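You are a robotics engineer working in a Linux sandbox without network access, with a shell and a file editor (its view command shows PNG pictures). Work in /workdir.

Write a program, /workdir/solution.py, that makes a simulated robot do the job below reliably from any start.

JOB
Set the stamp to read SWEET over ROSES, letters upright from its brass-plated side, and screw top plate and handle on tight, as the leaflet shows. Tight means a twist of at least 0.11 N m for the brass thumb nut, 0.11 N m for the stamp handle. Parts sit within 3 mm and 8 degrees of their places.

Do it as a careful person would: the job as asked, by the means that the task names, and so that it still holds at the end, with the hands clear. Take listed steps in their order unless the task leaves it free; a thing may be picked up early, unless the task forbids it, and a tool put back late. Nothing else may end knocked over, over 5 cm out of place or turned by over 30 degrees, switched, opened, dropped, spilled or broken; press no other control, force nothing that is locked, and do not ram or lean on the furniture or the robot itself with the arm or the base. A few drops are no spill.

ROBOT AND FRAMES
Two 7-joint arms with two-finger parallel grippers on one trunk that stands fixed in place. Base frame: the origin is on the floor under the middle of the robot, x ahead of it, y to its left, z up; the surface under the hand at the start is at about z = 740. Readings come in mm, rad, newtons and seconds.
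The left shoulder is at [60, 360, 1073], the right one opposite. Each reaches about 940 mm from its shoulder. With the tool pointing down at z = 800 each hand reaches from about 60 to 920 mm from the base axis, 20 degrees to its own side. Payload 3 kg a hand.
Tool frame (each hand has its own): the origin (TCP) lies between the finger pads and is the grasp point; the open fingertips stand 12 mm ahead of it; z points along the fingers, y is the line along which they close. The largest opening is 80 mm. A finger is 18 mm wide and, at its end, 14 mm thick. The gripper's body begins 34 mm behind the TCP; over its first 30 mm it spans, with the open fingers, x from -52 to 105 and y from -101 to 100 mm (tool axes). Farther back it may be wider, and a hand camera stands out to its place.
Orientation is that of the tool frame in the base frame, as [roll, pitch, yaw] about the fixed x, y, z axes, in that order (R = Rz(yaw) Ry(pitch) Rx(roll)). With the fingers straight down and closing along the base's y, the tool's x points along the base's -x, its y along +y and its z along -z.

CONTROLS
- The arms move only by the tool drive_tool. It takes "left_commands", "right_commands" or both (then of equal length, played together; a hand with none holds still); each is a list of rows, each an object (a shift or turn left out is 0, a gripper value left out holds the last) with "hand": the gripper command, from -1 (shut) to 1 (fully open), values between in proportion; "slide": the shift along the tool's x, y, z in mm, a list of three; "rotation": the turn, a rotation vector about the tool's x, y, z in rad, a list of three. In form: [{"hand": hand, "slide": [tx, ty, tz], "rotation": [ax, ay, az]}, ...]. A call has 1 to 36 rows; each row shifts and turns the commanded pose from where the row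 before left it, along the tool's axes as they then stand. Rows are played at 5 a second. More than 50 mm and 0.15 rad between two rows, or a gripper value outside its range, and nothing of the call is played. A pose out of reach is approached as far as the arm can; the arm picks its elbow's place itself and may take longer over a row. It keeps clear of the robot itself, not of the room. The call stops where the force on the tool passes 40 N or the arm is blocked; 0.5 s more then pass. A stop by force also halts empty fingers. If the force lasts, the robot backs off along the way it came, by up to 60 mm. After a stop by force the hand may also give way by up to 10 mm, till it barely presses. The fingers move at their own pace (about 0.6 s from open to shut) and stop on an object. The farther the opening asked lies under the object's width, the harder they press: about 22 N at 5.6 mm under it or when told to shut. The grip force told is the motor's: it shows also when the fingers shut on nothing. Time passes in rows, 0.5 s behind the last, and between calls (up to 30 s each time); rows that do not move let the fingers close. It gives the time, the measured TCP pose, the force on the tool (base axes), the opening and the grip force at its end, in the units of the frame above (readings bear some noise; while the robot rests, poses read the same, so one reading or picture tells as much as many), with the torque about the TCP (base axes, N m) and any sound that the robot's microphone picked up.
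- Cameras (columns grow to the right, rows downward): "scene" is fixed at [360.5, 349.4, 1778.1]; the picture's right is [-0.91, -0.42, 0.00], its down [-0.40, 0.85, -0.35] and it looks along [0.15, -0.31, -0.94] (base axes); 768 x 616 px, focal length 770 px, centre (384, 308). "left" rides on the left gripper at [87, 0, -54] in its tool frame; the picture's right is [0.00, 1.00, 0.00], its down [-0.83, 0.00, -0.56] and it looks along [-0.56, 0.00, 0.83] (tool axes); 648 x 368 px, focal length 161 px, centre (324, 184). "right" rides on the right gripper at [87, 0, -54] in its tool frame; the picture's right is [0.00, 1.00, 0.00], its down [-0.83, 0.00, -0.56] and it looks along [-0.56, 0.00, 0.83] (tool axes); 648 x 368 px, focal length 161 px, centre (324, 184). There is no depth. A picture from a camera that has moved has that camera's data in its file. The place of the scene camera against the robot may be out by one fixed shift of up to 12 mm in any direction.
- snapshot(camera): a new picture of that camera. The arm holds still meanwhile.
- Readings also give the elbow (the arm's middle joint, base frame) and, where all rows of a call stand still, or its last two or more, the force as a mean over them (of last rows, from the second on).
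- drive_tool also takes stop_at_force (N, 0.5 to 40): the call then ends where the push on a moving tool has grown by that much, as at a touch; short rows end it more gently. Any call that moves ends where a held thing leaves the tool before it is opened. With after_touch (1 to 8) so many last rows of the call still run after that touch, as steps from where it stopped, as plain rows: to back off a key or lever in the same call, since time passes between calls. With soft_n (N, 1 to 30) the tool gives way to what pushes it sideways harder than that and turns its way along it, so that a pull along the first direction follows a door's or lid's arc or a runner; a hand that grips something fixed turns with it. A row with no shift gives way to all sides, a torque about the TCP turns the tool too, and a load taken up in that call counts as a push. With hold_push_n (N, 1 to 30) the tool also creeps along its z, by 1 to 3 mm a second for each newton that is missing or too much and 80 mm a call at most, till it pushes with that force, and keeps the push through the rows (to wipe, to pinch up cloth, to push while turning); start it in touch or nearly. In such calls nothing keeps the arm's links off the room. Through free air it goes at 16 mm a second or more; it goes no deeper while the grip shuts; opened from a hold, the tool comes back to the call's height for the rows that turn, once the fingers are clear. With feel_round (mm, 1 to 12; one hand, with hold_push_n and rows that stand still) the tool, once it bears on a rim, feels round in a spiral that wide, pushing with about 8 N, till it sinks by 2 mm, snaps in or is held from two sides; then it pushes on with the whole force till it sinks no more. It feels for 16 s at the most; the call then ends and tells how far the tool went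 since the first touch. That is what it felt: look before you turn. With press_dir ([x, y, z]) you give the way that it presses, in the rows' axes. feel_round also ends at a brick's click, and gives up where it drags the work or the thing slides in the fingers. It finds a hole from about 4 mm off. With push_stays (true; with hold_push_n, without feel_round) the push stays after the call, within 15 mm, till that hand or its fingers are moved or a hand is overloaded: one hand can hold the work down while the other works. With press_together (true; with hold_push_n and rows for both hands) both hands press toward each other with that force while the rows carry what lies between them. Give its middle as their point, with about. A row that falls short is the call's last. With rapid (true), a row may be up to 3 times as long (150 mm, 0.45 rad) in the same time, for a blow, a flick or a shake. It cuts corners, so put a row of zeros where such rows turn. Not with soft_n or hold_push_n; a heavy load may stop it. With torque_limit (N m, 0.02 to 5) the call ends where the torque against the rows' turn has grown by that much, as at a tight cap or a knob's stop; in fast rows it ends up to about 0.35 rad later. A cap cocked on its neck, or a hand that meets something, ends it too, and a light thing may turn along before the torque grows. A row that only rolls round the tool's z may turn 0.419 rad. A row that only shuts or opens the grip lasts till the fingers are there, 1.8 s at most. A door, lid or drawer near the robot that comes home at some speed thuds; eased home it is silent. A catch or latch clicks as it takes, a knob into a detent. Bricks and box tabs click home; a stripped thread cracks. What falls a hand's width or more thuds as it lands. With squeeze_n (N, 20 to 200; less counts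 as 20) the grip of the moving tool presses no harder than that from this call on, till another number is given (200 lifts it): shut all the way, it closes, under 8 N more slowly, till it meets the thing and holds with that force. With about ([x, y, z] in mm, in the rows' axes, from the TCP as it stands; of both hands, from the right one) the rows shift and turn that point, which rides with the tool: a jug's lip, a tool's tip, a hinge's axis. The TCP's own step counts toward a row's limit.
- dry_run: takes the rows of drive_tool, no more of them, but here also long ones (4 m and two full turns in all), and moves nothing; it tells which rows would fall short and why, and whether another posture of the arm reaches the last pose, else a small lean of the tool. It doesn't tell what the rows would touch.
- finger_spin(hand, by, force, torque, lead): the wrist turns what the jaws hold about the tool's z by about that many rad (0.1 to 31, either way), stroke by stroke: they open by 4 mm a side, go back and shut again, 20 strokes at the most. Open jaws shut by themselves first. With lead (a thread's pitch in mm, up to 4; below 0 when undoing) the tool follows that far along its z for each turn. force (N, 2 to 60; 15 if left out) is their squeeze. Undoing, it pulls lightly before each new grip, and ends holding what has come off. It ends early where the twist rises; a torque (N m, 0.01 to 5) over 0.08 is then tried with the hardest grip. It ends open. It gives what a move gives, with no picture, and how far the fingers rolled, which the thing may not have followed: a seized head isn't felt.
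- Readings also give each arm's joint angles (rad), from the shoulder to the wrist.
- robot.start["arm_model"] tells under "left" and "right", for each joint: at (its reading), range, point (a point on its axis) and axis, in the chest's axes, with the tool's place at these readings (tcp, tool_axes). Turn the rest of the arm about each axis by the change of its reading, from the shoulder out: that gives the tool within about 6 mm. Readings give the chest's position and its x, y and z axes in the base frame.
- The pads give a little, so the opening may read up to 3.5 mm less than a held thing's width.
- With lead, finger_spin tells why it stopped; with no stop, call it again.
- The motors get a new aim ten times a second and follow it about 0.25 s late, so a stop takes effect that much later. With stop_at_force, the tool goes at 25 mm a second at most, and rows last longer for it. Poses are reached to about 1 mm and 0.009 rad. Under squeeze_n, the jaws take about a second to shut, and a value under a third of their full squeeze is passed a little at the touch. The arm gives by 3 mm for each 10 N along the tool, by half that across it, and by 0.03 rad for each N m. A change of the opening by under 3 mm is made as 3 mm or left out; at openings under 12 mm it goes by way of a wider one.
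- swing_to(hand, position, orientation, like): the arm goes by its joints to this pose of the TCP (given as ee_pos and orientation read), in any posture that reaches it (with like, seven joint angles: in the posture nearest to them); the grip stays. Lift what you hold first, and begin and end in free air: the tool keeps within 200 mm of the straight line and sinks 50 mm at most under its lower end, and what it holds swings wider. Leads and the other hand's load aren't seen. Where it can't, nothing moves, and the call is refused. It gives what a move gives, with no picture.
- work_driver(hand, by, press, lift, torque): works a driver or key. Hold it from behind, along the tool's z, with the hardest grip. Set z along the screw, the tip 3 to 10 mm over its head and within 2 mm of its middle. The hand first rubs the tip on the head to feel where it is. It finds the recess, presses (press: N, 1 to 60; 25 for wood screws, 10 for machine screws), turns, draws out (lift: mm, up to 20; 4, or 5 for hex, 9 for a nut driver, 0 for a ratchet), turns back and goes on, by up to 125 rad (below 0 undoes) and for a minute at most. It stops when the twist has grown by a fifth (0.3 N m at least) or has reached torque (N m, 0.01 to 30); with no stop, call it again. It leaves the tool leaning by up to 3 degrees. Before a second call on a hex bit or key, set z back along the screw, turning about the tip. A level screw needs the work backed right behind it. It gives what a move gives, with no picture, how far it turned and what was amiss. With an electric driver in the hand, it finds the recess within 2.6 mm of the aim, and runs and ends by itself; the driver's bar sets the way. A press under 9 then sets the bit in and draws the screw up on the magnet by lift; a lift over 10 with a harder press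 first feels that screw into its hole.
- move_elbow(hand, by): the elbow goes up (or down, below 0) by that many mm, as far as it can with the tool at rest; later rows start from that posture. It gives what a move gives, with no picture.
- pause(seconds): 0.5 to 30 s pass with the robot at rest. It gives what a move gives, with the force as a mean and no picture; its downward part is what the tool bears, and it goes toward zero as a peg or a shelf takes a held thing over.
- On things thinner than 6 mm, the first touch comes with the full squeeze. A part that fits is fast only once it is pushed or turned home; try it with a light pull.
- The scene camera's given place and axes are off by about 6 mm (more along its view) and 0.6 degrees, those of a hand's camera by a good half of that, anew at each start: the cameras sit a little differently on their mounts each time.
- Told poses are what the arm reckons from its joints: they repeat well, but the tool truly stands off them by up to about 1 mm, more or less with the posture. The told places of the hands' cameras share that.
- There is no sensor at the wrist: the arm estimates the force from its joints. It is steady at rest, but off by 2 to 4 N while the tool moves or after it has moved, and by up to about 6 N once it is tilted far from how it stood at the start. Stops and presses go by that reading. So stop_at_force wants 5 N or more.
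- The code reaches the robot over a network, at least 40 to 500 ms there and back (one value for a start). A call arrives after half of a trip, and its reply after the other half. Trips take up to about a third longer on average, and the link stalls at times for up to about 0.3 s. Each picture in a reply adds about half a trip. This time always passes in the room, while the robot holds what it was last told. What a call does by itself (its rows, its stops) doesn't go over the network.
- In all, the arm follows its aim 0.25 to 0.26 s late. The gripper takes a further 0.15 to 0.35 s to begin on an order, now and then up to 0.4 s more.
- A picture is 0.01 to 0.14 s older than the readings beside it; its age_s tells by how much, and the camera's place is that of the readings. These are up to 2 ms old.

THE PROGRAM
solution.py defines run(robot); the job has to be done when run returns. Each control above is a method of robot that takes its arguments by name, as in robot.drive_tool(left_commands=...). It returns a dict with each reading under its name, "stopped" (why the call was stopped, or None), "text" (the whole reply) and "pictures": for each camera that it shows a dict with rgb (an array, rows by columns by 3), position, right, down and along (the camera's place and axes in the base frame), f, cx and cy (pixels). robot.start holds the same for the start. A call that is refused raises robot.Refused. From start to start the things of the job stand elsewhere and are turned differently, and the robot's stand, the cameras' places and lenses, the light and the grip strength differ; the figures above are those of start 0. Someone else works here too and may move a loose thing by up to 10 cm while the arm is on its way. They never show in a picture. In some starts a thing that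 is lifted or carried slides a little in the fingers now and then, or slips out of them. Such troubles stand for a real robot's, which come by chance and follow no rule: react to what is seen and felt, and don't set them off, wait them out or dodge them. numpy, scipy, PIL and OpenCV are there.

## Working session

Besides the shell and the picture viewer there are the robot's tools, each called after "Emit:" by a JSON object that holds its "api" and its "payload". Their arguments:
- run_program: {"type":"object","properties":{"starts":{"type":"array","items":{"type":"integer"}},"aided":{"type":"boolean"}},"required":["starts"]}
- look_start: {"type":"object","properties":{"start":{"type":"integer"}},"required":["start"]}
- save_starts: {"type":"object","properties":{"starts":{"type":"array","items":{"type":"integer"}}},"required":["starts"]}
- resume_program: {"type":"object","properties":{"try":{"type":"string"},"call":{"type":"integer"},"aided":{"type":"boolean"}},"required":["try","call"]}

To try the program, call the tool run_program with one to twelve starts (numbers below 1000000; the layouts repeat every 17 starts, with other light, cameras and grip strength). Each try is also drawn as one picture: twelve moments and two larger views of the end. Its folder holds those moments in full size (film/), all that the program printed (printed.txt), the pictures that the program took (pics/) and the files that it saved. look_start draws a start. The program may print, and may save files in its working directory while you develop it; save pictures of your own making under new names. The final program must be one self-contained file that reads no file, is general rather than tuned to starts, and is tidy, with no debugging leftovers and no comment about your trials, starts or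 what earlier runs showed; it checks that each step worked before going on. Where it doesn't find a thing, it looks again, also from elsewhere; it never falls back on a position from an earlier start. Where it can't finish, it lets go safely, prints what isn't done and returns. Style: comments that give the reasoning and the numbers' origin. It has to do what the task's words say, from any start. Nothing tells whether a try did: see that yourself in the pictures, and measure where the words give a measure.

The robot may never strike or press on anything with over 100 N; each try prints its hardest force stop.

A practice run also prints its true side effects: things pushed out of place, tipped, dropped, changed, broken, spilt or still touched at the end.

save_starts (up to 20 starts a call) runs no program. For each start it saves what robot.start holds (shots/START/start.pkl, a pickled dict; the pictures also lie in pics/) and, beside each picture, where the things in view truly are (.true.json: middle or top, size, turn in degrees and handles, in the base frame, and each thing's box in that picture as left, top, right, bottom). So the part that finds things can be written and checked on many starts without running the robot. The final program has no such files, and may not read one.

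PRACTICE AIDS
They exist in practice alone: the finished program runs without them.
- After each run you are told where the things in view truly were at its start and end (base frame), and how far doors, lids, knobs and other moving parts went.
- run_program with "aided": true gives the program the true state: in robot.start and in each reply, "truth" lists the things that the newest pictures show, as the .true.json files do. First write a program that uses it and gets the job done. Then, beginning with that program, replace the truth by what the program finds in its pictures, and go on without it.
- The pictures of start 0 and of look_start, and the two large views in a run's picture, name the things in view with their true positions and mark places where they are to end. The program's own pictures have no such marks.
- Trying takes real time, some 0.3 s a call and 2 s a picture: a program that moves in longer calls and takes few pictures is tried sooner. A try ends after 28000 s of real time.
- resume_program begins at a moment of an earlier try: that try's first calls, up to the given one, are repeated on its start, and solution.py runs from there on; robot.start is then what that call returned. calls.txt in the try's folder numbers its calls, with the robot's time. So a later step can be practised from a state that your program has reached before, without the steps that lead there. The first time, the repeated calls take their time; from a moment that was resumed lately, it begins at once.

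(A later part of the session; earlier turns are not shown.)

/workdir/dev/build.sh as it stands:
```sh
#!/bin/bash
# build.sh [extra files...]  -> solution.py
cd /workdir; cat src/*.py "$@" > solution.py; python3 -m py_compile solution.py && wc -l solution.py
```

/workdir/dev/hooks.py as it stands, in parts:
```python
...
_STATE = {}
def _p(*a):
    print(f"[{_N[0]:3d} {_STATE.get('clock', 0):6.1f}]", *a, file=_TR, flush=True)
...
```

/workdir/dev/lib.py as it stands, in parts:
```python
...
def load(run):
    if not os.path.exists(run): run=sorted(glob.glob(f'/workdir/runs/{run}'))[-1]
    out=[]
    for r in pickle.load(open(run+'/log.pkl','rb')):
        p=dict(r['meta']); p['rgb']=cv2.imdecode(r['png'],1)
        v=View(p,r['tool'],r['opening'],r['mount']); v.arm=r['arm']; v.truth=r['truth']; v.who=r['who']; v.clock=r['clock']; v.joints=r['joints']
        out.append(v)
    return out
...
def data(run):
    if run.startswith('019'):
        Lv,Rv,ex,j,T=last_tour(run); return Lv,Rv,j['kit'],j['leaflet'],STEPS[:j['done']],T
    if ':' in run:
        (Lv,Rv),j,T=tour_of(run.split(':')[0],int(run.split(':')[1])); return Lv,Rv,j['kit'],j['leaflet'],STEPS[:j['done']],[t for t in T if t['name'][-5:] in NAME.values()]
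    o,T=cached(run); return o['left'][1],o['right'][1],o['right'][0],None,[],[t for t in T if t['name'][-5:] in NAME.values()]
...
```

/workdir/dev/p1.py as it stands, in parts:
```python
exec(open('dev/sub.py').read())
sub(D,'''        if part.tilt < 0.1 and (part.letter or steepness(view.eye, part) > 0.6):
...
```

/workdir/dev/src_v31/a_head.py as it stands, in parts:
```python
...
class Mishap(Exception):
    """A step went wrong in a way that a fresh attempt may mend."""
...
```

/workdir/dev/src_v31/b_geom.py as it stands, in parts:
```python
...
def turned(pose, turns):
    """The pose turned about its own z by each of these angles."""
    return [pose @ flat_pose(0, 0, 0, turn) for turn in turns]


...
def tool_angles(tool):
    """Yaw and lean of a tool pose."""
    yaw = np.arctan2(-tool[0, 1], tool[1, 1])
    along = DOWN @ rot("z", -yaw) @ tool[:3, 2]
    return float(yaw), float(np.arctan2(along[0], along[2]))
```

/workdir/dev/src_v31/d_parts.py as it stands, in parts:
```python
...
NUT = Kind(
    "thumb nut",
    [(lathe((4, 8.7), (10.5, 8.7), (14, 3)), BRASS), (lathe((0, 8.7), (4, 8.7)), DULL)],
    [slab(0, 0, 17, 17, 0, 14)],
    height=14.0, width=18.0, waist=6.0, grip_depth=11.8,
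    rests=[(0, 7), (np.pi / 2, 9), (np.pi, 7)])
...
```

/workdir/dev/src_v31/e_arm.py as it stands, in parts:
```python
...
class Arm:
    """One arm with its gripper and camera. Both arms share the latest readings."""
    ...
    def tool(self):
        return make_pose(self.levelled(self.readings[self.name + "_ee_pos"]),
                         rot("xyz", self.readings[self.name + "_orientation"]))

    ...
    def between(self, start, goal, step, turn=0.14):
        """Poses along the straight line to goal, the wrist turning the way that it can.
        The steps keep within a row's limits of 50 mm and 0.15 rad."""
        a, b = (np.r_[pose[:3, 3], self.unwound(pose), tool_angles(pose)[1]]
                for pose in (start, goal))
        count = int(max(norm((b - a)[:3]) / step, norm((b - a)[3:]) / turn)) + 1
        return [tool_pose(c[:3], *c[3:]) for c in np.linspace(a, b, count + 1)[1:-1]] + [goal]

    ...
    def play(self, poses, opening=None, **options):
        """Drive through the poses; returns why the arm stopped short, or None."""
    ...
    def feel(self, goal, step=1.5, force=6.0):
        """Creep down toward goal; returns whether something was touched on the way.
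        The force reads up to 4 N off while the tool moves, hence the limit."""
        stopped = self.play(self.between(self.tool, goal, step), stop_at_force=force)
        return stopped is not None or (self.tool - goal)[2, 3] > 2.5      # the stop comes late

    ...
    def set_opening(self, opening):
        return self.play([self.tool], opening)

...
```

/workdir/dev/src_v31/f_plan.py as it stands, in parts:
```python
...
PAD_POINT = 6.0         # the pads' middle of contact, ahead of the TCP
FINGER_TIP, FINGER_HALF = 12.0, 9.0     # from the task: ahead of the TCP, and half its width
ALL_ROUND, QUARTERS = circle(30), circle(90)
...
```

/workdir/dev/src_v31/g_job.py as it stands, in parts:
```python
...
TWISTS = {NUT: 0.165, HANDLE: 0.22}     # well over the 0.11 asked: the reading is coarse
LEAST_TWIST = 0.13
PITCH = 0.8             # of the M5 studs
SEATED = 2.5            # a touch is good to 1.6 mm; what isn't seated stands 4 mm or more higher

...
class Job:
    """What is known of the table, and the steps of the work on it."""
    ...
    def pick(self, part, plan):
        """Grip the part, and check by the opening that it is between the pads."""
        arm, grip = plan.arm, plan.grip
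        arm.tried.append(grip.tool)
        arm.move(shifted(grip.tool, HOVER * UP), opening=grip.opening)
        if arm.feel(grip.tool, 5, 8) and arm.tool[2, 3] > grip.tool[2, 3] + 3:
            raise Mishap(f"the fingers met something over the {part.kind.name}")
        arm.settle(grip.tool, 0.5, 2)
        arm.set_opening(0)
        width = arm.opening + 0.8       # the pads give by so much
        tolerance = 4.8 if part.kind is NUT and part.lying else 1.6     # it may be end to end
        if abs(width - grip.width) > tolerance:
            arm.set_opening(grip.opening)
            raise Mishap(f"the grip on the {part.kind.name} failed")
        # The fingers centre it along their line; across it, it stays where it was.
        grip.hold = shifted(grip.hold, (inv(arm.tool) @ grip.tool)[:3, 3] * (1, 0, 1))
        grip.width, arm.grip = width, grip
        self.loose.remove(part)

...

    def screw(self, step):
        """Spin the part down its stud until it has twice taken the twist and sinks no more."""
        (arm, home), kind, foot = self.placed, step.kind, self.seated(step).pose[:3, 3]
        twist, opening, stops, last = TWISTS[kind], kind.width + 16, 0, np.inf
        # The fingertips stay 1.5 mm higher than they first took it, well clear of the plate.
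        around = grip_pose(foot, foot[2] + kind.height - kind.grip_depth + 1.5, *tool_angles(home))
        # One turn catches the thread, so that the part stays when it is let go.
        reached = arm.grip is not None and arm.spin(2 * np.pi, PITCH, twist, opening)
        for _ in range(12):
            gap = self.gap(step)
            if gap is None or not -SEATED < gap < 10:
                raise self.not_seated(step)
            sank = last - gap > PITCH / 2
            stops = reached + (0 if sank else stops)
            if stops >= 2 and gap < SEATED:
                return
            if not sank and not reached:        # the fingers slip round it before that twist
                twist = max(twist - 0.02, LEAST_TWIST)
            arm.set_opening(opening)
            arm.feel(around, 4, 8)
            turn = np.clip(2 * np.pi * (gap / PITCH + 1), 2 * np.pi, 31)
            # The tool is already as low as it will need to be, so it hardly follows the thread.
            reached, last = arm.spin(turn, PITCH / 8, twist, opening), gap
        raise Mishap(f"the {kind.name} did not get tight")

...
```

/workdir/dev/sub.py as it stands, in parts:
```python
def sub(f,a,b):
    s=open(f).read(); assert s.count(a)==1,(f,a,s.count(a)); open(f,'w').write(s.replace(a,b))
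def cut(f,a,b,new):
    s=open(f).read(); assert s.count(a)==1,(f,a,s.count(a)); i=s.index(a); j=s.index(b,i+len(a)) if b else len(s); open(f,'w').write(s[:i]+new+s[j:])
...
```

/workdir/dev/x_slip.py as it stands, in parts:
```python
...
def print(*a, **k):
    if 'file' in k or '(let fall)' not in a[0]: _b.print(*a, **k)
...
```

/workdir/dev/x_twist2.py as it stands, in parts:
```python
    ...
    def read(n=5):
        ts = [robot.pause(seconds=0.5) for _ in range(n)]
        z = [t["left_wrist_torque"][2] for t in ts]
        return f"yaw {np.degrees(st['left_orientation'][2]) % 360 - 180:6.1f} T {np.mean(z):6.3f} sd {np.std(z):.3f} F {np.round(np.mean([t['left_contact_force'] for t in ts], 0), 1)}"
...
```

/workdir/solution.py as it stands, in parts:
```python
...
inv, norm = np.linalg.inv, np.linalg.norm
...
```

```bash
cd /workdir && cat runs/009_*/printed.txt | cut -c1-200; python3 - <<'EOF'
import pickle,glob
L=pickle.load(open(glob.glob('runs/040_start2025/log.pkl')[0],'rb'))
for t in L[-1]['truth']:
    if 'nut' in t['name'] or 'holder' in t['name'] or 'handle' in t['name']: print(t)
EOF
```

```text
  truth nut [673.0, -27.0, 796.0] 139.0 0 [789.0, 803.0]
0.16 the twist at the wrist rose to the torque asked for 2.147 4 411.9 []
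  truth nut [671.0, -27.0, 796.0] 135.0 0 [789.0, 803.0]
  truth holder [672.0, 40.0, 773.0] -91.0 0 [749.0, 796.0]
0.22 None 3.002 3 432.4 []
  truth nut [671.0, -26.0, 796.0] 135.0 0 [789.0, 803.0]
  truth holder [671.0, 41.0, 773.0] -90.0 0 [749.0, 796.0]
0.3 None 3.002 3 452.9 []
  truth nut [671.0, -27.0, 796.0] 134.0 0 [789.0, 803.0]
  truth holder [671.0, 40.0, 773.0] -90.0 0 [749.0, 796.0]
0.4 None 3.002 3 472.6 []
  truth nut [671.0, -27.0, 796.0] 133.0 0 [789.0, 803.0]
  truth holder [671.0, 40.0, 773.0] -91.0 0 [749.0, 796.0]
0.6 None 3.002 3 491.8 []
  truth nut [671.0, -27.0, 796.0] 133.0 0 [789.0, 803.0]
  truth holder [672.0, 40.0, 773.0] -90.0 0 [749.0, 796.0]
1.0 None 3.002 3 511.0 []
  truth nut [671.0, -27.0, 796.0] 132.0 0 [789.0, 803.0]
  truth holder [672.0, 40.0, 773.0] -91.0 0 [749.0, 796.0]
  truth handle [672.0, 40.0, 810.0] 168.0 0 [789.0, 831.0]
0.16 the twist at the wrist rose to the torque asked for 0.035 2 530.0 []
  truth handle [672.0, 40.0, 810.0] 167.0 0 [789.0, 831.0]
  truth holder [672.0, 41.0, 773.0] -89.0 0 [749.0, 796.0]
0.22 the twist at the wrist rose to the torque asked for 0.035 2 543.4 []
  truth handle [672.0, 40.0, 810.0] 167.0 0 [789.0, 831.0]
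  truth holder [671.0, 41.0, 773.0] -89.0 0 [749.0, 796.0]
0.3 the twist at the wrist rose to the torque asked for 0.524 2 558.6 []
  truth handle [672.0, 40.0, 810.0] 167.0 0 [789.0, 831.0]
  truth holder [671.0, 41.0, 773.0] -90.0 0 [749.0, 796.0]
0.4 None 3.002 2 579.6 []
  truth handle [672.0, 39.0, 810.0] 166.0 0 [789.0, 831.0]
  truth holder [671.0, 40.0, 773.0] -90.0 0 [749.0, 796.0]
0.6 None 3.002 2 600.6 []
  truth handle [672.0, 40.0, 810.0] 166.0 0 [789.0, 831.0]
  truth holder [671.0, 40.0, 773.0] -90.0 0 [749.0, 796.0]
1.0 None 3.002 2 619.5 []
  truth handle [672.0, 40.0, 810.0] 166.0 0 [789.0, 831.0]
  truth holder [672.0, 41.0, 773.0] -91.0 0 [749.0, 796.0]
{'name': 'brass thumb nut', 'centre': [723.0, -128.0, 796.0], 'size': [18.0, 18.0, 14.0], 'yaw': -59.0, 'tilt': 0, 'foot_top_z': [789.0, 803.0]}
{'name': 'brass thumb nut', 'centre': [723.0, 6.0, 796.0], 'size': [18.0, 18.0, 14.0], 'yaw': 39.0, 'tilt': 0, 'foot_top_z': [789.0, 803.0]}
{'name': 'stamp handle', 'centre': [722.0, -60.0, 830.0], 'size': [28.0, 28.0, 42.0], 'yaw': -105.0, 'tilt': 1, 'foot_top_z': [809.0, 852.0]}
{'name': 'stamp holder', 'centre': [723.0, -61.0, 773.0], 'size': [152.0, 73.0, 47.0], 'yaw': -90.0, 'tilt': 0, 'foot_top_z': [749.0, 796.0]}
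```

```bash
cd /workdir && cat > dev/twlib.py <<'EOF'
import numpy as np, pickle
from scipy.spatial.transform import Rotation as R
class H:
    def __init__(s, robot, name, st):
        s.r, s.n, s.st = robot, name, st
    def call(s, rows, **k):
        out = s.r.drive_tool(**{s.n + "_commands": rows}, **k); s.st.update(out); return out
    @property
    def p(s): return np.array(s.st[s.n + "_ee_pos"], float)
    @property
    def rot(s): return R.from_euler("xyz", s.st[s.n + "_orientation"]).as_matrix()
    @property
    def yaw(s): return np.degrees(s.st[s.n + "_orientation"][2]) % 360 - 180
    @property
    def T(s): return s.st[s.n + "_wrist_torque"][2]
    def goto(s, p, op=None, step=30, yaw=0.0):
        goal = R.from_euler("z", yaw, degrees=True).as_matrix() @ np.diag([-1., 1, -1])
        p0, r0 = s.p, s.rot
        rv = R.from_matrix(r0.T @ goal).as_rotvec()
        n = int(max(np.linalg.norm(np.array(p) - p0) / step, np.linalg.norm(rv) / 0.14)) + 1
        rows, r = [], r0
        for k in range(n):
            rows.append({"slide": (r.T @ (np.array(p) - p0) / n).tolist(), "rotation": (rv / n).tolist()})
            r = r @ R.from_rotvec(rv / n).as_matrix()
        if op is not None: rows[0]["hand"] = op / 40 - 1
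        s.call(rows)
    def grip(s, op): s.call([{"hand": op / 40 - 1}])
    def turn(s, deg, n=1, **k): return s.call([{"rotation": [0, 0, np.radians(deg) / n]}] * n, **k)
    def truth(s, word, y):
        for cam in (s.n, "scene"):
            t = s.r.snapshot(camera=cam).get("truth", [])
            c = [x for x in t if word in x["name"] and abs(x["centre"][1] - y) < 20]
            ref = [x["yaw"] for x in t if any(w in x["name"] for w in ("plate", "block", "holder"))]
            if c: return c[0]["yaw"], round(float(np.mean([(v + 180) % 180 - 90 for v in ref])), 1) if ref else None, c[0]["centre"]
    def spin(s, **k):
        t0 = s.st["clock"]; out = s.r.finger_spin(hand=s.n, **k); s.st.update(out)
        return (out["stopped"] or "-")[-16:], out["fingers rolled"], out["strokes"], round(out["clock"] - t0)
EOF
cat > dev/x_twA.py <<'EOF'
def run(robot):
    st = dict(robot.start); a = H(robot, "left", st); P = np.array([671.3, 23.2, 804.7]); data = []
    a.goto((a.p[0], a.p[1], 890), 34); a.goto(P + (0, 0, 80)); a.goto(P + (0, 0, 80)); a.goto(P, step=8)
    print("start", a.truth("nut", 23))
    for cycle in range(14):
        a.goto(P, 34, yaw=-15); a.grip(0); a.turn(-20, 8); 
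        now = a.truth("nut", 23)[0]
        if now < 0: a.turn(now - 2, 6)
        a.grip(34); a.goto(P, yaw=10); a.grip(0)
        t = a.truth("nut", 23); y0 = a.yaw; rows = []
        for k in range(int((t[0] + 27) / 1.5)):
            a.turn(1.5); rows.append((t[0] + a.yaw - y0, a.T))
        e = a.truth("nut", 23); data.append((t, e, rows))
        print(cycle, t, e, st["left_gripper_force"], st["left_width"])
        a.grip(34)
    pickle.dump(data, open("tw.pkl", "wb"))
EOF
cat dev/twlib.py dev/x_twA.py > solution.py
```

```text
(no output)
```

Emit:
{"api": "resume_program", "payload": {"try": "043_start3010", "call": 610, "aided": true}}

```text
start 3010: the program ran to its end; ended at 1788 s after 419 calls; force stops 0; side effects: none; picture: runs/046_start3010/film.png
truly, at the start (base frame, mm): letter block middle [589.0, -111.0, 765.0], turned 165.0 degrees; letter block middle [822.0, 387.0, 756.0], turned -21.0 degrees; letter block middle [745.0, -9.0, 765.0], turned 14.0 degrees; letter block middle [583.0, 215.0, 765.0], turned -16.0 degrees; letter block middle [494.0, 282.0, 765.0], turned 78.0 degrees; letter block middle [521.0, -17.0, 765.0], turned 174.0 degrees; letter block middle [687.0, -13.0, 765.0], turned -170.0 degrees; letter block middle [810.0, 350.0, 756.0], turned 180.0 degrees; letter block middle [641.0, -181.0, 765.0], turned -159.0 degrees; letter block middle [639.0, 450.0, 756.0], turned -105.0 degrees; clear top plate middle [547.0, 90.0, 764.0], turned -90.0 degrees; brass thumb nut middle [690.0, 462.0, 747.0], turned 30.0 degrees; brass thumb nut middle [439.0, 200.0, 747.0], turned -4.0 degrees; stamp handle middle [584.0, -173.0, 763.0], turned -166.0 degrees; stamp holder middle [672.0, 90.0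, 773.0], turned -90.0 degrees; stamp project board middle [617.0, 90.0, 748.0], turned -90.0 degrees
truly, at the end (base frame, mm): letter block middle [690.0, 134.0, 767.0], turned -91.0 degrees; letter block middle [689.0, 112.0, 767.0], turned -91.0 degrees; letter block middle [655.0, 68.0, 767.0], turned -91.0 degrees; letter block middle [689.0, 90.0, 767.0], turned -91.0 degrees; letter block middle [688.0, 46.0, 767.0], turned -91.0 degrees; letter block middle [656.0, 134.0, 767.0], turned -91.0 degrees; letter block middle [655.0, 112.0, 767.0], turned -90.0 degrees; letter block middle [654.0, 46.0, 767.0], turned -91.0 degrees; letter block middle [689.0, 68.0, 767.0], turned -90.0 degrees; letter block middle [655.0, 90.0, 767.0], turned -91.0 degrees; clear top plate middle [673.0, 90.0, 790.0], turned -91.0 degrees; brass thumb nut middle [673.0, 157.0, 796.0], turned -11.0 degrees; brass thumb nut middle [672.0, 23.0, 796.0], turned -18.0 degrees; stamp handle middle [673.0, 90.0, 810.0], turned 125.0 degrees; stamp holder middle [672.0, 90.0, 773.0], turned -91.0 degrees; stamp project board middle [617.0, 91.0, 748.0], turned -90.0 degrees
start (-14.0, 0.1, [671.0, 23.0, 796.0])
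0 (-1.0, 0.7, [672.0, 24.0, 796.0]) (-21.0, -0.3, [671.0, 23.0, 796.0]) 32.3 17.1
1 (3.0, 0.1, [672.0, 23.0, 796.0]) (-18.0, -0.9, [671.0, 23.0, 796.0]) 32.8 17.1
2 (2.0, 0.2, [672.0, 23.0, 796.0]) (-19.0, -0.8, [671.0, 23.0, 796.0]) 32.2 17.1
3 (2.0, 0.5, [673.0, 23.0, 796.0]) (-18.0, -0.2, [672.0, 23.0, 796.0]) 32.0 17.1
4 (1.0, 0.2, [672.0, 23.0, 796.0]) (-19.0, -0.6, [671.0, 23.0, 796.0]) 31.9 17.1
5 (1.0, 0.7, [673.0, 23.0, 796.0]) (-17.0, -0.2, [672.0, 23.0, 796.0]) 32.1 17.1
6 (1.0, 0.3, [672.0, 23.0, 796.0]) (-20.0, -0.5, [672.0, 23.0, 796.0]) 32.3 17.1
7 (2.0, 0.5, [673.0, 23.0, 796.0]) (-19.0, -0.8, [671.0, 23.0, 796.0]) 32.3 17.1
8 (1.0, 0.3, [673.0, 23.0, 796.0]) (-18.0, -0.7, [671.0, 23.0, 796.0]) 31.8 17.1
9 (1.0, 0.2, [672.0, 23.0, 796.0]) (-19.0, -0.8, [671.0, 23.0, 796.0]) 31.6 17.1
10 (2.0, 0.1, [672.0, 23.0, 796.0]) (-18.0, -0.8, [671.0, 23.0, 796.0]) 31.6 17.1
11 (1.0, 0.7, [672.0, 23.0, 796.0]) (-19.0, -0.3, [672.0, 23.0, 797.0]) 32.4 17.1
12 (3.0, 0.2, [673.0, 24.0, 796.0]) (-18.0, -0.6, [672.0, 24.0, 796.0]) 31.9 17.1
13 (2.0, 0.0, [672.0, 23.0, 796.0]) (-18.0, -0.8, [672.0, 23.0, 796.0]) 31.8 17.1
```

```bash
cd /workdir && cp dev/solution_v31.py solution.py && python3 - <<'EOF'
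import pickle,glob,numpy as np
d=pickle.load(open(sorted(glob.glob('runs/*/tw.pkl'))[-1],'rb'))
A=np.vstack([r for _,_,r in d])
for a in range(12,-30,-2):
    m=(A[:,0]<=a)&(A[:,0]>a-2)
    if m.any(): print(a-1, m.sum(), round(A[m,1].mean(),3), round(A[m,1].std(),3))
EOF
```

```text
1 9 0.11 0.074
-1 19 0.083 0.075
-3 20 0.107 0.071
-5 16 0.113 0.067
-7 20 0.096 0.08
-9 21 0.13 0.082
-11 16 0.188 0.073
-13 20 0.211 0.073
-15 21 0.235 0.063
-17 15 0.227 0.071
-19 20 0.228 0.064
-21 19 0.191 0.077
-23 18 0.179 0.095
-25 20 0.182 0.057
-27 6 0.157 0.07
```

```bash
cd /workdir && cat > dev/x_twB.py <<'EOF'
def run(robot):
    st = dict(robot.start); P = np.array([671.5, 23.2, 804.7])
    for name, side in (("right", -1), ("left", 1)):
        a = H(robot, name, st)
        a.goto((a.p[0], a.p[1], 890), 34); a.goto(P + (0, 0, 80)); a.goto(P + (0, 0, 80)); a.goto(P, step=8)
        def nut():
            y, ref, _ = a.truth("nut", 23); return round(y - (ref or 0), 1)
        for cycle in range(5):
            a.goto(P, 34, yaw=-20); a.grip(0); a.turn(-55 - 7 * cycle, 14); a.grip(34); a.goto(P, yaw=0)
            out = [name, nut()]
            for k in (dict(by=6.28, torque=0.165), dict(by=6.28, torque=0.165), dict(by=3, torque=0.35)):
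                r = a.spin(lead=0.1, **k); a.grip(34); a.goto(P, yaw=0); out += [r[0][-3:], r[1], r[3], "=>", nut(), "|"]
            for k in range(2):
                a.goto(P, 34, yaw=10 + 13 * k); a.grip(0); w = st[name + "_width"]; a.turn(36, 18); a.grip(34); out += ["hand", w, nut()]
            print(*out)
        a.goto(P + (0, 0, 100)); a.goto((570, side * 550, 940))
EOF
cat dev/twlib.py dev/x_twB.py > solution.py
```

```text
(no output)
```

Emit:
{"api": "resume_program", "payload": {"try": "043_start3010", "call": 610, "aided": true}}

```text
start 3010: the program ran to its end; ended at 2729 s after 292 calls; force stops 1, the hardest at 40 N; side effects: none; picture: runs/047_start3010/film.png
truly, at the start (base frame, mm): letter block middle [589.0, -111.0, 765.0], turned 165.0 degrees; letter block middle [822.0, 387.0, 756.0], turned -21.0 degrees; letter block middle [745.0, -9.0, 765.0], turned 14.0 degrees; letter block middle [583.0, 215.0, 765.0], turned -16.0 degrees; letter block middle [494.0, 282.0, 765.0], turned 78.0 degrees; letter block middle [521.0, -17.0, 765.0], turned 174.0 degrees; letter block middle [687.0, -13.0, 765.0], turned -170.0 degrees; letter block middle [810.0, 350.0, 756.0], turned 180.0 degrees; letter block middle [641.0, -181.0, 765.0], turned -159.0 degrees; letter block middle [639.0, 450.0, 756.0], turned -105.0 degrees; clear top plate middle [547.0, 90.0, 764.0], turned -90.0 degrees; brass thumb nut middle [690.0, 462.0, 747.0], turned 30.0 degrees; brass thumb nut middle [439.0, 200.0, 747.0], turned -4.0 degrees; stamp handle middle [584.0, -173.0, 763.0], turned -166.0 degrees; stamp holder middle [672.0, 90.0, 773.0], turned -90.0 degrees; stamp project board middle [617.0, 90.0, 748.0], turned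 -90.0 degrees
truly, at the end (base frame, mm): letter block middle [688.0, 134.0, 767.0], turned -91.0 degrees; letter block middle [688.0, 112.0, 767.0], turned -91.0 degrees; letter block middle [654.0, 68.0, 767.0], turned -91.0 degrees; letter block middle [688.0, 90.0, 767.0], turned -91.0 degrees; letter block middle [687.0, 46.0, 767.0], turned -91.0 degrees; letter block middle [654.0, 134.0, 767.0], turned -91.0 degrees; letter block middle [654.0, 112.0, 767.0], turned -90.0 degrees; letter block middle [653.0, 46.0, 767.0], turned -90.0 degrees; letter block middle [687.0, 68.0, 767.0], turned -90.0 degrees; letter block middle [654.0, 90.0, 767.0], turned -91.0 degrees; clear top plate middle [671.0, 90.0, 790.0], turned -91.0 degrees; brass thumb nut middle [671.0, 157.0, 796.0], turned -11.0 degrees; brass thumb nut middle [670.0, 23.0, 796.0], turned -23.0 degrees; stamp handle middle [671.0, 90.0, 810.0], turned 125.0 degrees; floral cloth middle [744.0, -425.0, 766.0], its own corners [[788.0, -469.0, 740.0], [697.0, -563.0, 758.0], [612.0, -345.0, 740.0], [759.0, -243.0, 740.0]], 29% lying open; blue t-shirt middle [489.0, -869.0, 742.0], its own corners (two of the hem, then the upper outer ends) [[234.0, -741.0, 742.0], [286.0, -1070.0, 742.0], [641.0, -1100.0, 743.0], [562.0, -602.0, 743.0]], the middle of its top edge [689.0, -837.0, 742.0], 100% lying open
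right 40.7 - 6.283 52 => -14.5 | for 2.635 25 => -18.8 | - 3.002 19 => -19.3 | hand 16.7 -20.2 hand 17.1 -21.4
right 17.8 for 0.89 15 => -10.2 | for 4.625 45 => -14.8 | - 3.002 18 => -15.6 | hand 16.7 -20.5 hand 17.1 -21.1
right 25.9 for 3.595 31 => -12.6 | for 5.166 49 => -15.5 | - 3.002 17 => -15.9 | hand 16.7 -20.1 hand 17.1 -20.9
right 33.2 - 6.283 61 => -13.9 | for 5.271 38 => -16.9 | - 3.002 19 => -18.1 | hand 16.7 -20.2 hand 17.1 -20.9
right 39.9 for 1.117 24 => -11.9 | for 4.852 50 => -16.2 | N m 2.304 28 => -19.5 | hand 16.7 -21.5 hand 17.1 -21.6
left 12.0 for 4.276 39 => -18.9 | - 6.283 43 => -21.4 | - 3.002 26 => -21.5 | hand 16.7 -22.3 hand 17.1 -23.4
left 16.7 - 6.283 34 => -14.9 | for 3.299 43 => -19.1 | - 3.002 10 => -19.2 | hand 16.7 -21.2 hand 17.1 -20.8
left 25.8 for 5.48 49 => -16.1 | for 4.259 28 => -18.3 | - 3.002 9 => -18.2 | hand 16.7 -21.5 hand 17.1 -22.4
left 32.8 - 6.283 33 => -13.9 | for 4.032 39 => -16.1 | - 3.002 9 => -16.8 | hand 16.7 -20.2 hand 17.1 -22.2
left 39.8 - 6.283 33 => -14.6 | for 0.035 20 => -14.8 | - 3.002 10 => -15.7 | hand 16.7 -21.3 hand 17.1 -22.2
```

```bash
cd /workdir && cp dev/solution_v31.py solution.py
```

```text
(no output)
```

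```bash
cd /workdir && grep -i -n "force\|stop" runs/047_start3010/calls.txt | head; cat > dev/x_twC.py <<'EOF'
def run(robot):
    st = dict(robot.start); a = H(robot, "right", st); P = np.array([672.0, 90.0, 823.5]); data = []
    a.goto((a.p[0], a.p[1], 900), 44); a.goto(P + (0, 0, 80)); a.goto(P + (0, 0, 80)); a.goto(P, step=8)
    def ang():
        y, ref, _ = a.truth("handle", 90); return round(y - (ref or 0), 1)
    print("start", ang())
    for cycle in range(12):
        a.goto(P, 44, yaw=-20); a.grip(0); a.turn(-35, 12)
        now = ang()
        if now < 146: a.turn(now - 148, 6)
        a.grip(44); a.goto(P, yaw=10 + 3 * cycle); a.grip(0)
        t = ang(); y0 = a.yaw; rows = []; mid = []
        for k in range(int((t - 100) / 1.5)):
            o = a.turn(1.5); rows.append((t + a.yaw - y0, a.T, st["right_width"]))
            if cycle < 3 and k % 3 == 2: mid.append((round(rows[-1][0]), ang()))
            if "crack" in o["text"]: print(o["text"])
        e = ang(); data.append((t, e, rows))
        print(cycle, t, e, st["right_gripper_force"], st["right_width"], mid)
        a.grip(44)
    pickle.dump(data, open("tw.pkl", "wb"))
    for cycle in range(6):
        a.goto(P, 44, yaw=-20); a.grip(0); a.turn(-55 - 7 * cycle, 14); a.grip(44); a.goto(P, yaw=0)
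        out = [ang()]
        for k in (dict(by=6.28, torque=0.22), dict(by=6.28, torque=0.22)):
            r = a.spin(lead=0.1, **k); a.grip(44); a.goto(P, yaw=0); out += [r[0][-3:], r[1], r[3], "=>", ang(), "|"]
        print(*out)
EOF
cat dev/twlib.py dev/x_twC.py > solution.py
```

```text
(no output)
```

Emit:
{"api": "resume_program", "payload": {"try": "043_start3010", "call": 610, "aided": true}}

```text
start 3010: the program ran to its end; ended at 2254 s after 695 calls; force stops 0; side effects: none; picture: runs/048_start3010/film.png
truly, at the start (base frame, mm): letter block middle [589.0, -111.0, 765.0], turned 165.0 degrees; letter block middle [822.0, 387.0, 756.0], turned -21.0 degrees; letter block middle [745.0, -9.0, 765.0], turned 14.0 degrees; letter block middle [583.0, 215.0, 765.0], turned -16.0 degrees; letter block middle [494.0, 282.0, 765.0], turned 78.0 degrees; letter block middle [521.0, -17.0, 765.0], turned 174.0 degrees; letter block middle [687.0, -13.0, 765.0], turned -170.0 degrees; letter block middle [810.0, 350.0, 756.0], turned 180.0 degrees; letter block middle [641.0, -181.0, 765.0], turned -159.0 degrees; letter block middle [639.0, 450.0, 756.0], turned -105.0 degrees; clear top plate middle [547.0, 90.0, 764.0], turned -90.0 degrees; brass thumb nut middle [690.0, 462.0, 747.0], turned 30.0 degrees; brass thumb nut middle [439.0, 200.0, 747.0], turned -4.0 degrees; stamp handle middle [584.0, -173.0, 763.0], turned -166.0 degrees; stamp holder middle [672.0, 90.0, 773.0], turned -90.0 degrees; stamp project board middle [617.0, 90.0, 748.0], turned -90.0 degrees
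truly, at the end (base frame, mm): letter block middle [689.0, 134.0, 767.0], turned -91.0 degrees; letter block middle [688.0, 113.0, 767.0], turned -91.0 degrees; letter block middle [655.0, 68.0, 767.0], turned -90.0 degrees; letter block middle [688.0, 91.0, 767.0], turned -90.0 degrees; letter block middle [689.0, 47.0, 767.0], turned -90.0 degrees; letter block middle [655.0, 134.0, 767.0], turned -90.0 degrees; letter block middle [655.0, 113.0, 767.0], turned -90.0 degrees; letter block middle [654.0, 47.0, 767.0], turned -91.0 degrees; letter block middle [688.0, 68.0, 767.0], turned -91.0 degrees; letter block middle [655.0, 91.0, 767.0], turned -90.0 degrees; clear top plate middle [672.0, 90.0, 790.0], turned -91.0 degrees; brass thumb nut middle [672.0, 157.0, 796.0], turned -11.0 degrees; brass thumb nut middle [671.0, 23.0, 796.0], turned -15.0 degrees; stamp handle middle [672.0, 90.0, 810.0], turned 125.0 degrees; stamp holder middle [671.0, 90.0, 773.0], turned -91.0 degrees; stamp project board middle [617.0, 90.0, 748.0], turned -90.0 degrees
start 125.9
0 160.8 125.8 32.0 27.0 [(157, 155.8), (152, 151.8), (147, 146.8), (143, 142.8), (139, 138.8), (134, 134.8), (130, 129.8), (125, 125.8), (121, 125.8), (116, 125.8), (112, 125.8), (108, 125.8), (103, 125.8)]
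1 159.0 126.0 31.6 26.6 [(155, 155.0), (150, 151.0), (146, 146.0), (141, 142.0), (137, 137.1), (133, 133.2), (128, 128.9), (124, 126.0), (119, 126.0), (115, 126.0), (110, 126.0), (106, 126.0), (102, 126.0)]
2 151.8 125.8 31.8 26.6 [(148, 147.8), (143, 142.8), (139, 138.8), (134, 134.3), (130, 130.8), (125, 126.8), (121, 125.8), (117, 125.8), (112, 125.8), (107, 125.8), (103, 125.8)]
3 150.9 125.9 31.6 27.0 []
4 158.9 125.9 31.8 26.6 []
5 151.8 125.9 32.2 27.0 []
6 160.0 125.5 32.0 27.0 []
7 159.2 125.6 32.2 27.0 []
8 150.8 125.8 32.4 26.6 []
9 159.0 126.0 32.3 27.0 []
10 159.0 126.0 31.5 26.6 []
11 160.0 126.0 31.9 26.6 []
170.9 for 0.82 16 => 126.0 | for 0.035 13 => 126.0 |
-172.0 for 1.309 24 => 126.0 | for 0.209 13 => 125.9 |
-165.1 for 1.117 31 => 126.9 | for 0.035 13 => 125.9 |
-159.2 for 1.117 32 => 127.8 | for 0.209 13 => 126.0 |
-160.0 for 1.239 24 => 127.0 | for 0.052 14 => 126.0 |
-145.0 for 1.518 25 => 125.3 | for 0.035 13 => 125.5 |
```

```bash
cd /workdir && cp dev/solution_v31.py solution.py && python3 - <<'EOF'
import pickle,glob,numpy as np
d=pickle.load(open(sorted(glob.glob('runs/*/tw.pkl'))[-1],'rb'))
A=np.vstack([r for _,_,r in d])
for a in range(156,96,-2):
    m=(A[:,0]<=a)&(A[:,0]>a-2)
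    if m.any(): print(a-1, m.sum(), round(A[m,1].mean(),3), round(A[m,1].std(),3), round(A[m,2].mean(),2))
EOF
```

```text
155 12 0.099 0.035 26.83
153 9 0.118 0.032 26.82
151 15 0.115 0.029 26.73
149 16 0.126 0.038 26.75
147 15 0.153 0.06 26.71
145 17 0.149 0.06 26.74
143 15 0.17 0.061 26.76
141 16 0.197 0.065 26.65
139 17 0.206 0.055 26.67
137 16 0.233 0.069 26.65
135 18 0.245 0.046 26.62
133 15 0.257 0.066 26.71
131 15 0.286 0.062 26.6
129 16 0.271 0.047 26.58
127 16 0.267 0.056 26.68
125 18 0.314 0.06 26.6
123 15 0.394 0.13 26.6
121 17 0.378 0.133 26.67
119 15 0.396 0.137 26.6
117 16 0.389 0.154 26.68
115 16 0.368 0.145 26.65
113 17 0.394 0.133 26.65
111 16 0.384 0.12 26.6
109 16 0.409 0.12 26.62
107 16 0.452 0.135 26.6
105 17 0.446 0.117 26.65
103 16 0.482 0.132 26.65
101 11 0.436 0.181 26.82
```

```bash
cd /workdir && cat dev/sub.py && python3 - <<'EOF'
exec(open('dev/sub.py').read())
sub(G, '''LEAST_TWIST = 0.13
''', '''LEAST_TWIST = 0.13
SNUG = 0.8              # the twist builds up over a thread's last 0.45 rad; this covers it well
''')
sub(G, '''    def screw(self, step):
        """Spin the part down its stud until it has twice taken the twist and sinks no more."""
''', '''    def snug(self, arm, around, opening):
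        """In a spin's quick strokes the pads slip early round the small nut. One slow turn
        with the hardest grip gives it all the twist that they can, about a third more."""
        start, end = min((turned(around, (back, back + SNUG)) for back in (0, -SNUG)),
                         key=lambda ends: sum(map(arm.strain, ends)))
        arm.feel(start, 4, 8)
        arm.set_opening(0)
        gripped = abs(arm.opening + PAD_GIVE - NUT.width) < 1.6
        failed = not gripped or arm.play(arm.between(arm.tool, end, 1, turn=0.035))
        arm.set_opening(opening)
        if failed:
            raise Mishap("the last turn of the thumb nut failed")

    def screw(self, step):
        """Spin the part down its stud until it has twice taken the twist and sinks no more."""
''')
sub(G, '''            stops = reached + (0 if sank else stops)
            if stops >= 2 and gap < SEATED:
                return
            if not sank and not reached:        # the fingers slip round it before that twist
                twist = max(twist - 0.02, LEAST_TWIST)
            arm.set_opening(opening)
''', '''            stops = reached + (0 if sank else stops)
            arm.set_opening(opening)
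            if stops >= 2 and gap < SEATED:
                if kind is NUT:
                    self.snug(arm, around, opening)
                return
            if not sank and not reached:        # the fingers slip round it before that twist
                twist = max(twist - 0.02, LEAST_TWIST)
''')
sub(G, '''width = arm.opening + 0.8       # the pads give by so much''', '''width = arm.opening + PAD_GIVE''')
sub(F, '''FINGER_TIP, FINGER_HALF = 12.0''', '''PAD_GIVE = 0.8          # by so much the opening reads under a held part's width
FINGER_TIP, FINGER_HALF = 12.0''')
EOF
cat > dev/x_snug.py <<'EOF'

_snug0 = Job.snug
def _nutyaw(j, arm):
    out = None
    for cam in (arm.name, "scene"):
        T = arm.robot._r.snapshot(camera=cam).get("truth") or []
        c = [t for t in T if "nut" in t["name"] and norm((np.array(t["centre"]) - arm.tool[:3, 3])[:2]) < 10]
        ref = [(t["yaw"] + 180) % 180 - 90 for t in T if any(w in t["name"] for w in ("plate", "block", "holder"))]
        if c: return round(c[0]["yaw"] - (np.mean(ref) if ref else 0), 1)
_play0 = Arm.play
def _play(arm, poses, opening=None, **k):
    out = _play0(arm, poses, opening, **k)
    if _STATE.get("snug") is not None: _STATE["snug"].append((arm.opening, arm.readings[arm.name + "_gripper_force"], np.round(np.degrees(tool_angles(arm.tool)[0])), np.round(arm.readings[arm.name + "_contact_force"]).tolist()))
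    return out
Arm.play = _play
def _snug(j, arm, around, opening):
    a = _nutyaw(j, arm); _STATE["snug"] = []
    try: _snug0(j, arm, around, opening)
    finally:
        s, _STATE["snug"] = _STATE["snug"], None
        b = _nutyaw(j, arm)
        _p("SNUG", arm.name, a, "->", b, "gain", None if None in (a, b) else round(a - b, 1), [tuple(float(v) if np.ndim(v) == 0 else v for v in e) for e in s])
Job.snug = _snug
EOF
dev/build.sh && python3 dev/lint.py | grep -v "unused local\|undefined"; dev/build.sh dev/hooks.py dev/x_snug.py; grep -n "def snug" -A48 src/g_job.py
```

```text
def sub(f,a,b):
    s=open(f).read(); assert s.count(a)==1,(f,a,s.count(a)); open(f,'w').write(s.replace(a,b))
def cut(f,a,b,new):
    s=open(f).read(); assert s.count(a)==1,(f,a,s.count(a)); i=s.index(a); j=s.index(b,i+len(a)) if b else len(s); open(f,'w').write(s[:i]+new+s[j:])
A,B,C,D,E,F,G=('src/a_head.py','src/b_geom.py','src/c_view.py','src/d_parts.py','src/e_arm.py','src/f_plan.py','src/g_job.py'); H='dev/hooks.py'
2290 solution.py
dups []
unused ['run']
long [] trail []
2400 solution.py
459:    def snug(self, arm, around, opening):
460-        """In a spin's quick strokes the pads slip early round the small nut. One slow turn
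461-        with the hardest grip gives it all the twist that they can, about a third more."""
462-        start, end = min((turned(around, (back, back + SNUG)) for back in (0, -SNUG)),
463-                         key=lambda ends: sum(map(arm.strain, ends)))
464-        arm.feel(start, 4, 8)
465-        arm.set_opening(0)
466-        gripped = abs(arm.opening + PAD_GIVE - NUT.width) < 1.6
467-        failed = not gripped or arm.play(arm.between(arm.tool, end, 1, turn=0.035))
468-        arm.set_opening(opening)
469-        if failed:
470-            raise Mishap("the last turn of the thumb nut failed")
471-
472-    def screw(self, step):
473-        """Spin the part down its stud until it has twice taken the twist and sinks no more."""
474-        (arm, home), kind, foot = self.placed, step.kind, self.seated(step).pose[:3, 3]
475-        twist, opening, stops, last = TWISTS[kind], kind.width + 16, 0, np.inf
476-        # The fingertips stay 1.5 mm higher than they first took it, well clear of the plate.
477-        around = grip_pose(foot, foot[2] + kind.height - kind.grip_depth + 1.5, *tool_angles(home))
478-        # One turn catches the thread, so that the part stays when it is let go.
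479-        reached = arm.grip is not None and arm.spin(2 * np.pi, PITCH, twist, opening)
480-        for _ in range(12):
481-            gap = self.gap(step)
482-            if gap is None or not -SEATED < gap < 10:
483-                raise self.not_seated(step)
484-            sank = last - gap > PITCH / 2
485-            stops = reached + (0 if sank else stops)
486-            arm.set_opening(opening)
487-            if stops >= 2 and gap < SEATED:
488-                if kind is NUT:
489-                    self.snug(arm, around, opening)
490-                return
491-            if not sank and not reached:        # the fingers slip round it before that twist
492-                twist = max(twist - 0.02, LEAST_TWIST)
493-            arm.feel(around, 4, 8)
494-            turn = np.clip(2 * np.pi * (gap / PITCH + 1), 2 * np.pi, 31)
495-            # The tool is already as low as it will need to be, so it hardly follows the thread.
496-            reached, last = arm.spin(turn, PITCH / 8, twist, opening), gap
497-        raise Mishap(f"the {kind.name} did not get tight")
498-
499-    def verify(self, step):
500-        """Feel that the part is down on its seat, and read a letter once more."""
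501-        arm, gap = self.placed[0], self.gap(step)
502-        seated = gap is not None and abs(gap) < SEATED
503-        if seated and step.kind is LETTER:
504-            arm.move(self.high(arm.tool), step=15, opening=40)
505-            view = arm.look()
506-            self.measure_holder(view, self.seated(step).boxes())
507-            seated = match_face([view], [self.seated(step).pose], 3, step.letter).score > 0.6
```

```bash
cd /workdir && python3 - <<'EOF'
exec(open('dev/sub.py').read())
cut(G, '''        start, end = min((turned(around''', '''        arm.set_opening(opening)
        if failed:''', '''        start = min(turned(around, (0, -SNUG)),     # so that the wrist has room for it
                    key=lambda pose: sum(map(arm.strain, turned(pose, (0, SNUG)))))
        arm.feel(start, 4, 8)
        arm.set_opening(0)
        gripped = abs(arm.opening + PAD_GIVE - NUT.width) < 1.6
        failed = not gripped or arm.play(turned(arm.tool, np.linspace(0, SNUG, 24)))
''')
EOF
dev/build.sh && python3 dev/lint.py | grep -v "unused local\|undefined"; dev/build.sh dev/hooks.py dev/x_snug.py
```

```text
2290 solution.py
dups []
unused ['run']
long [] trail []
2400 solution.py
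```

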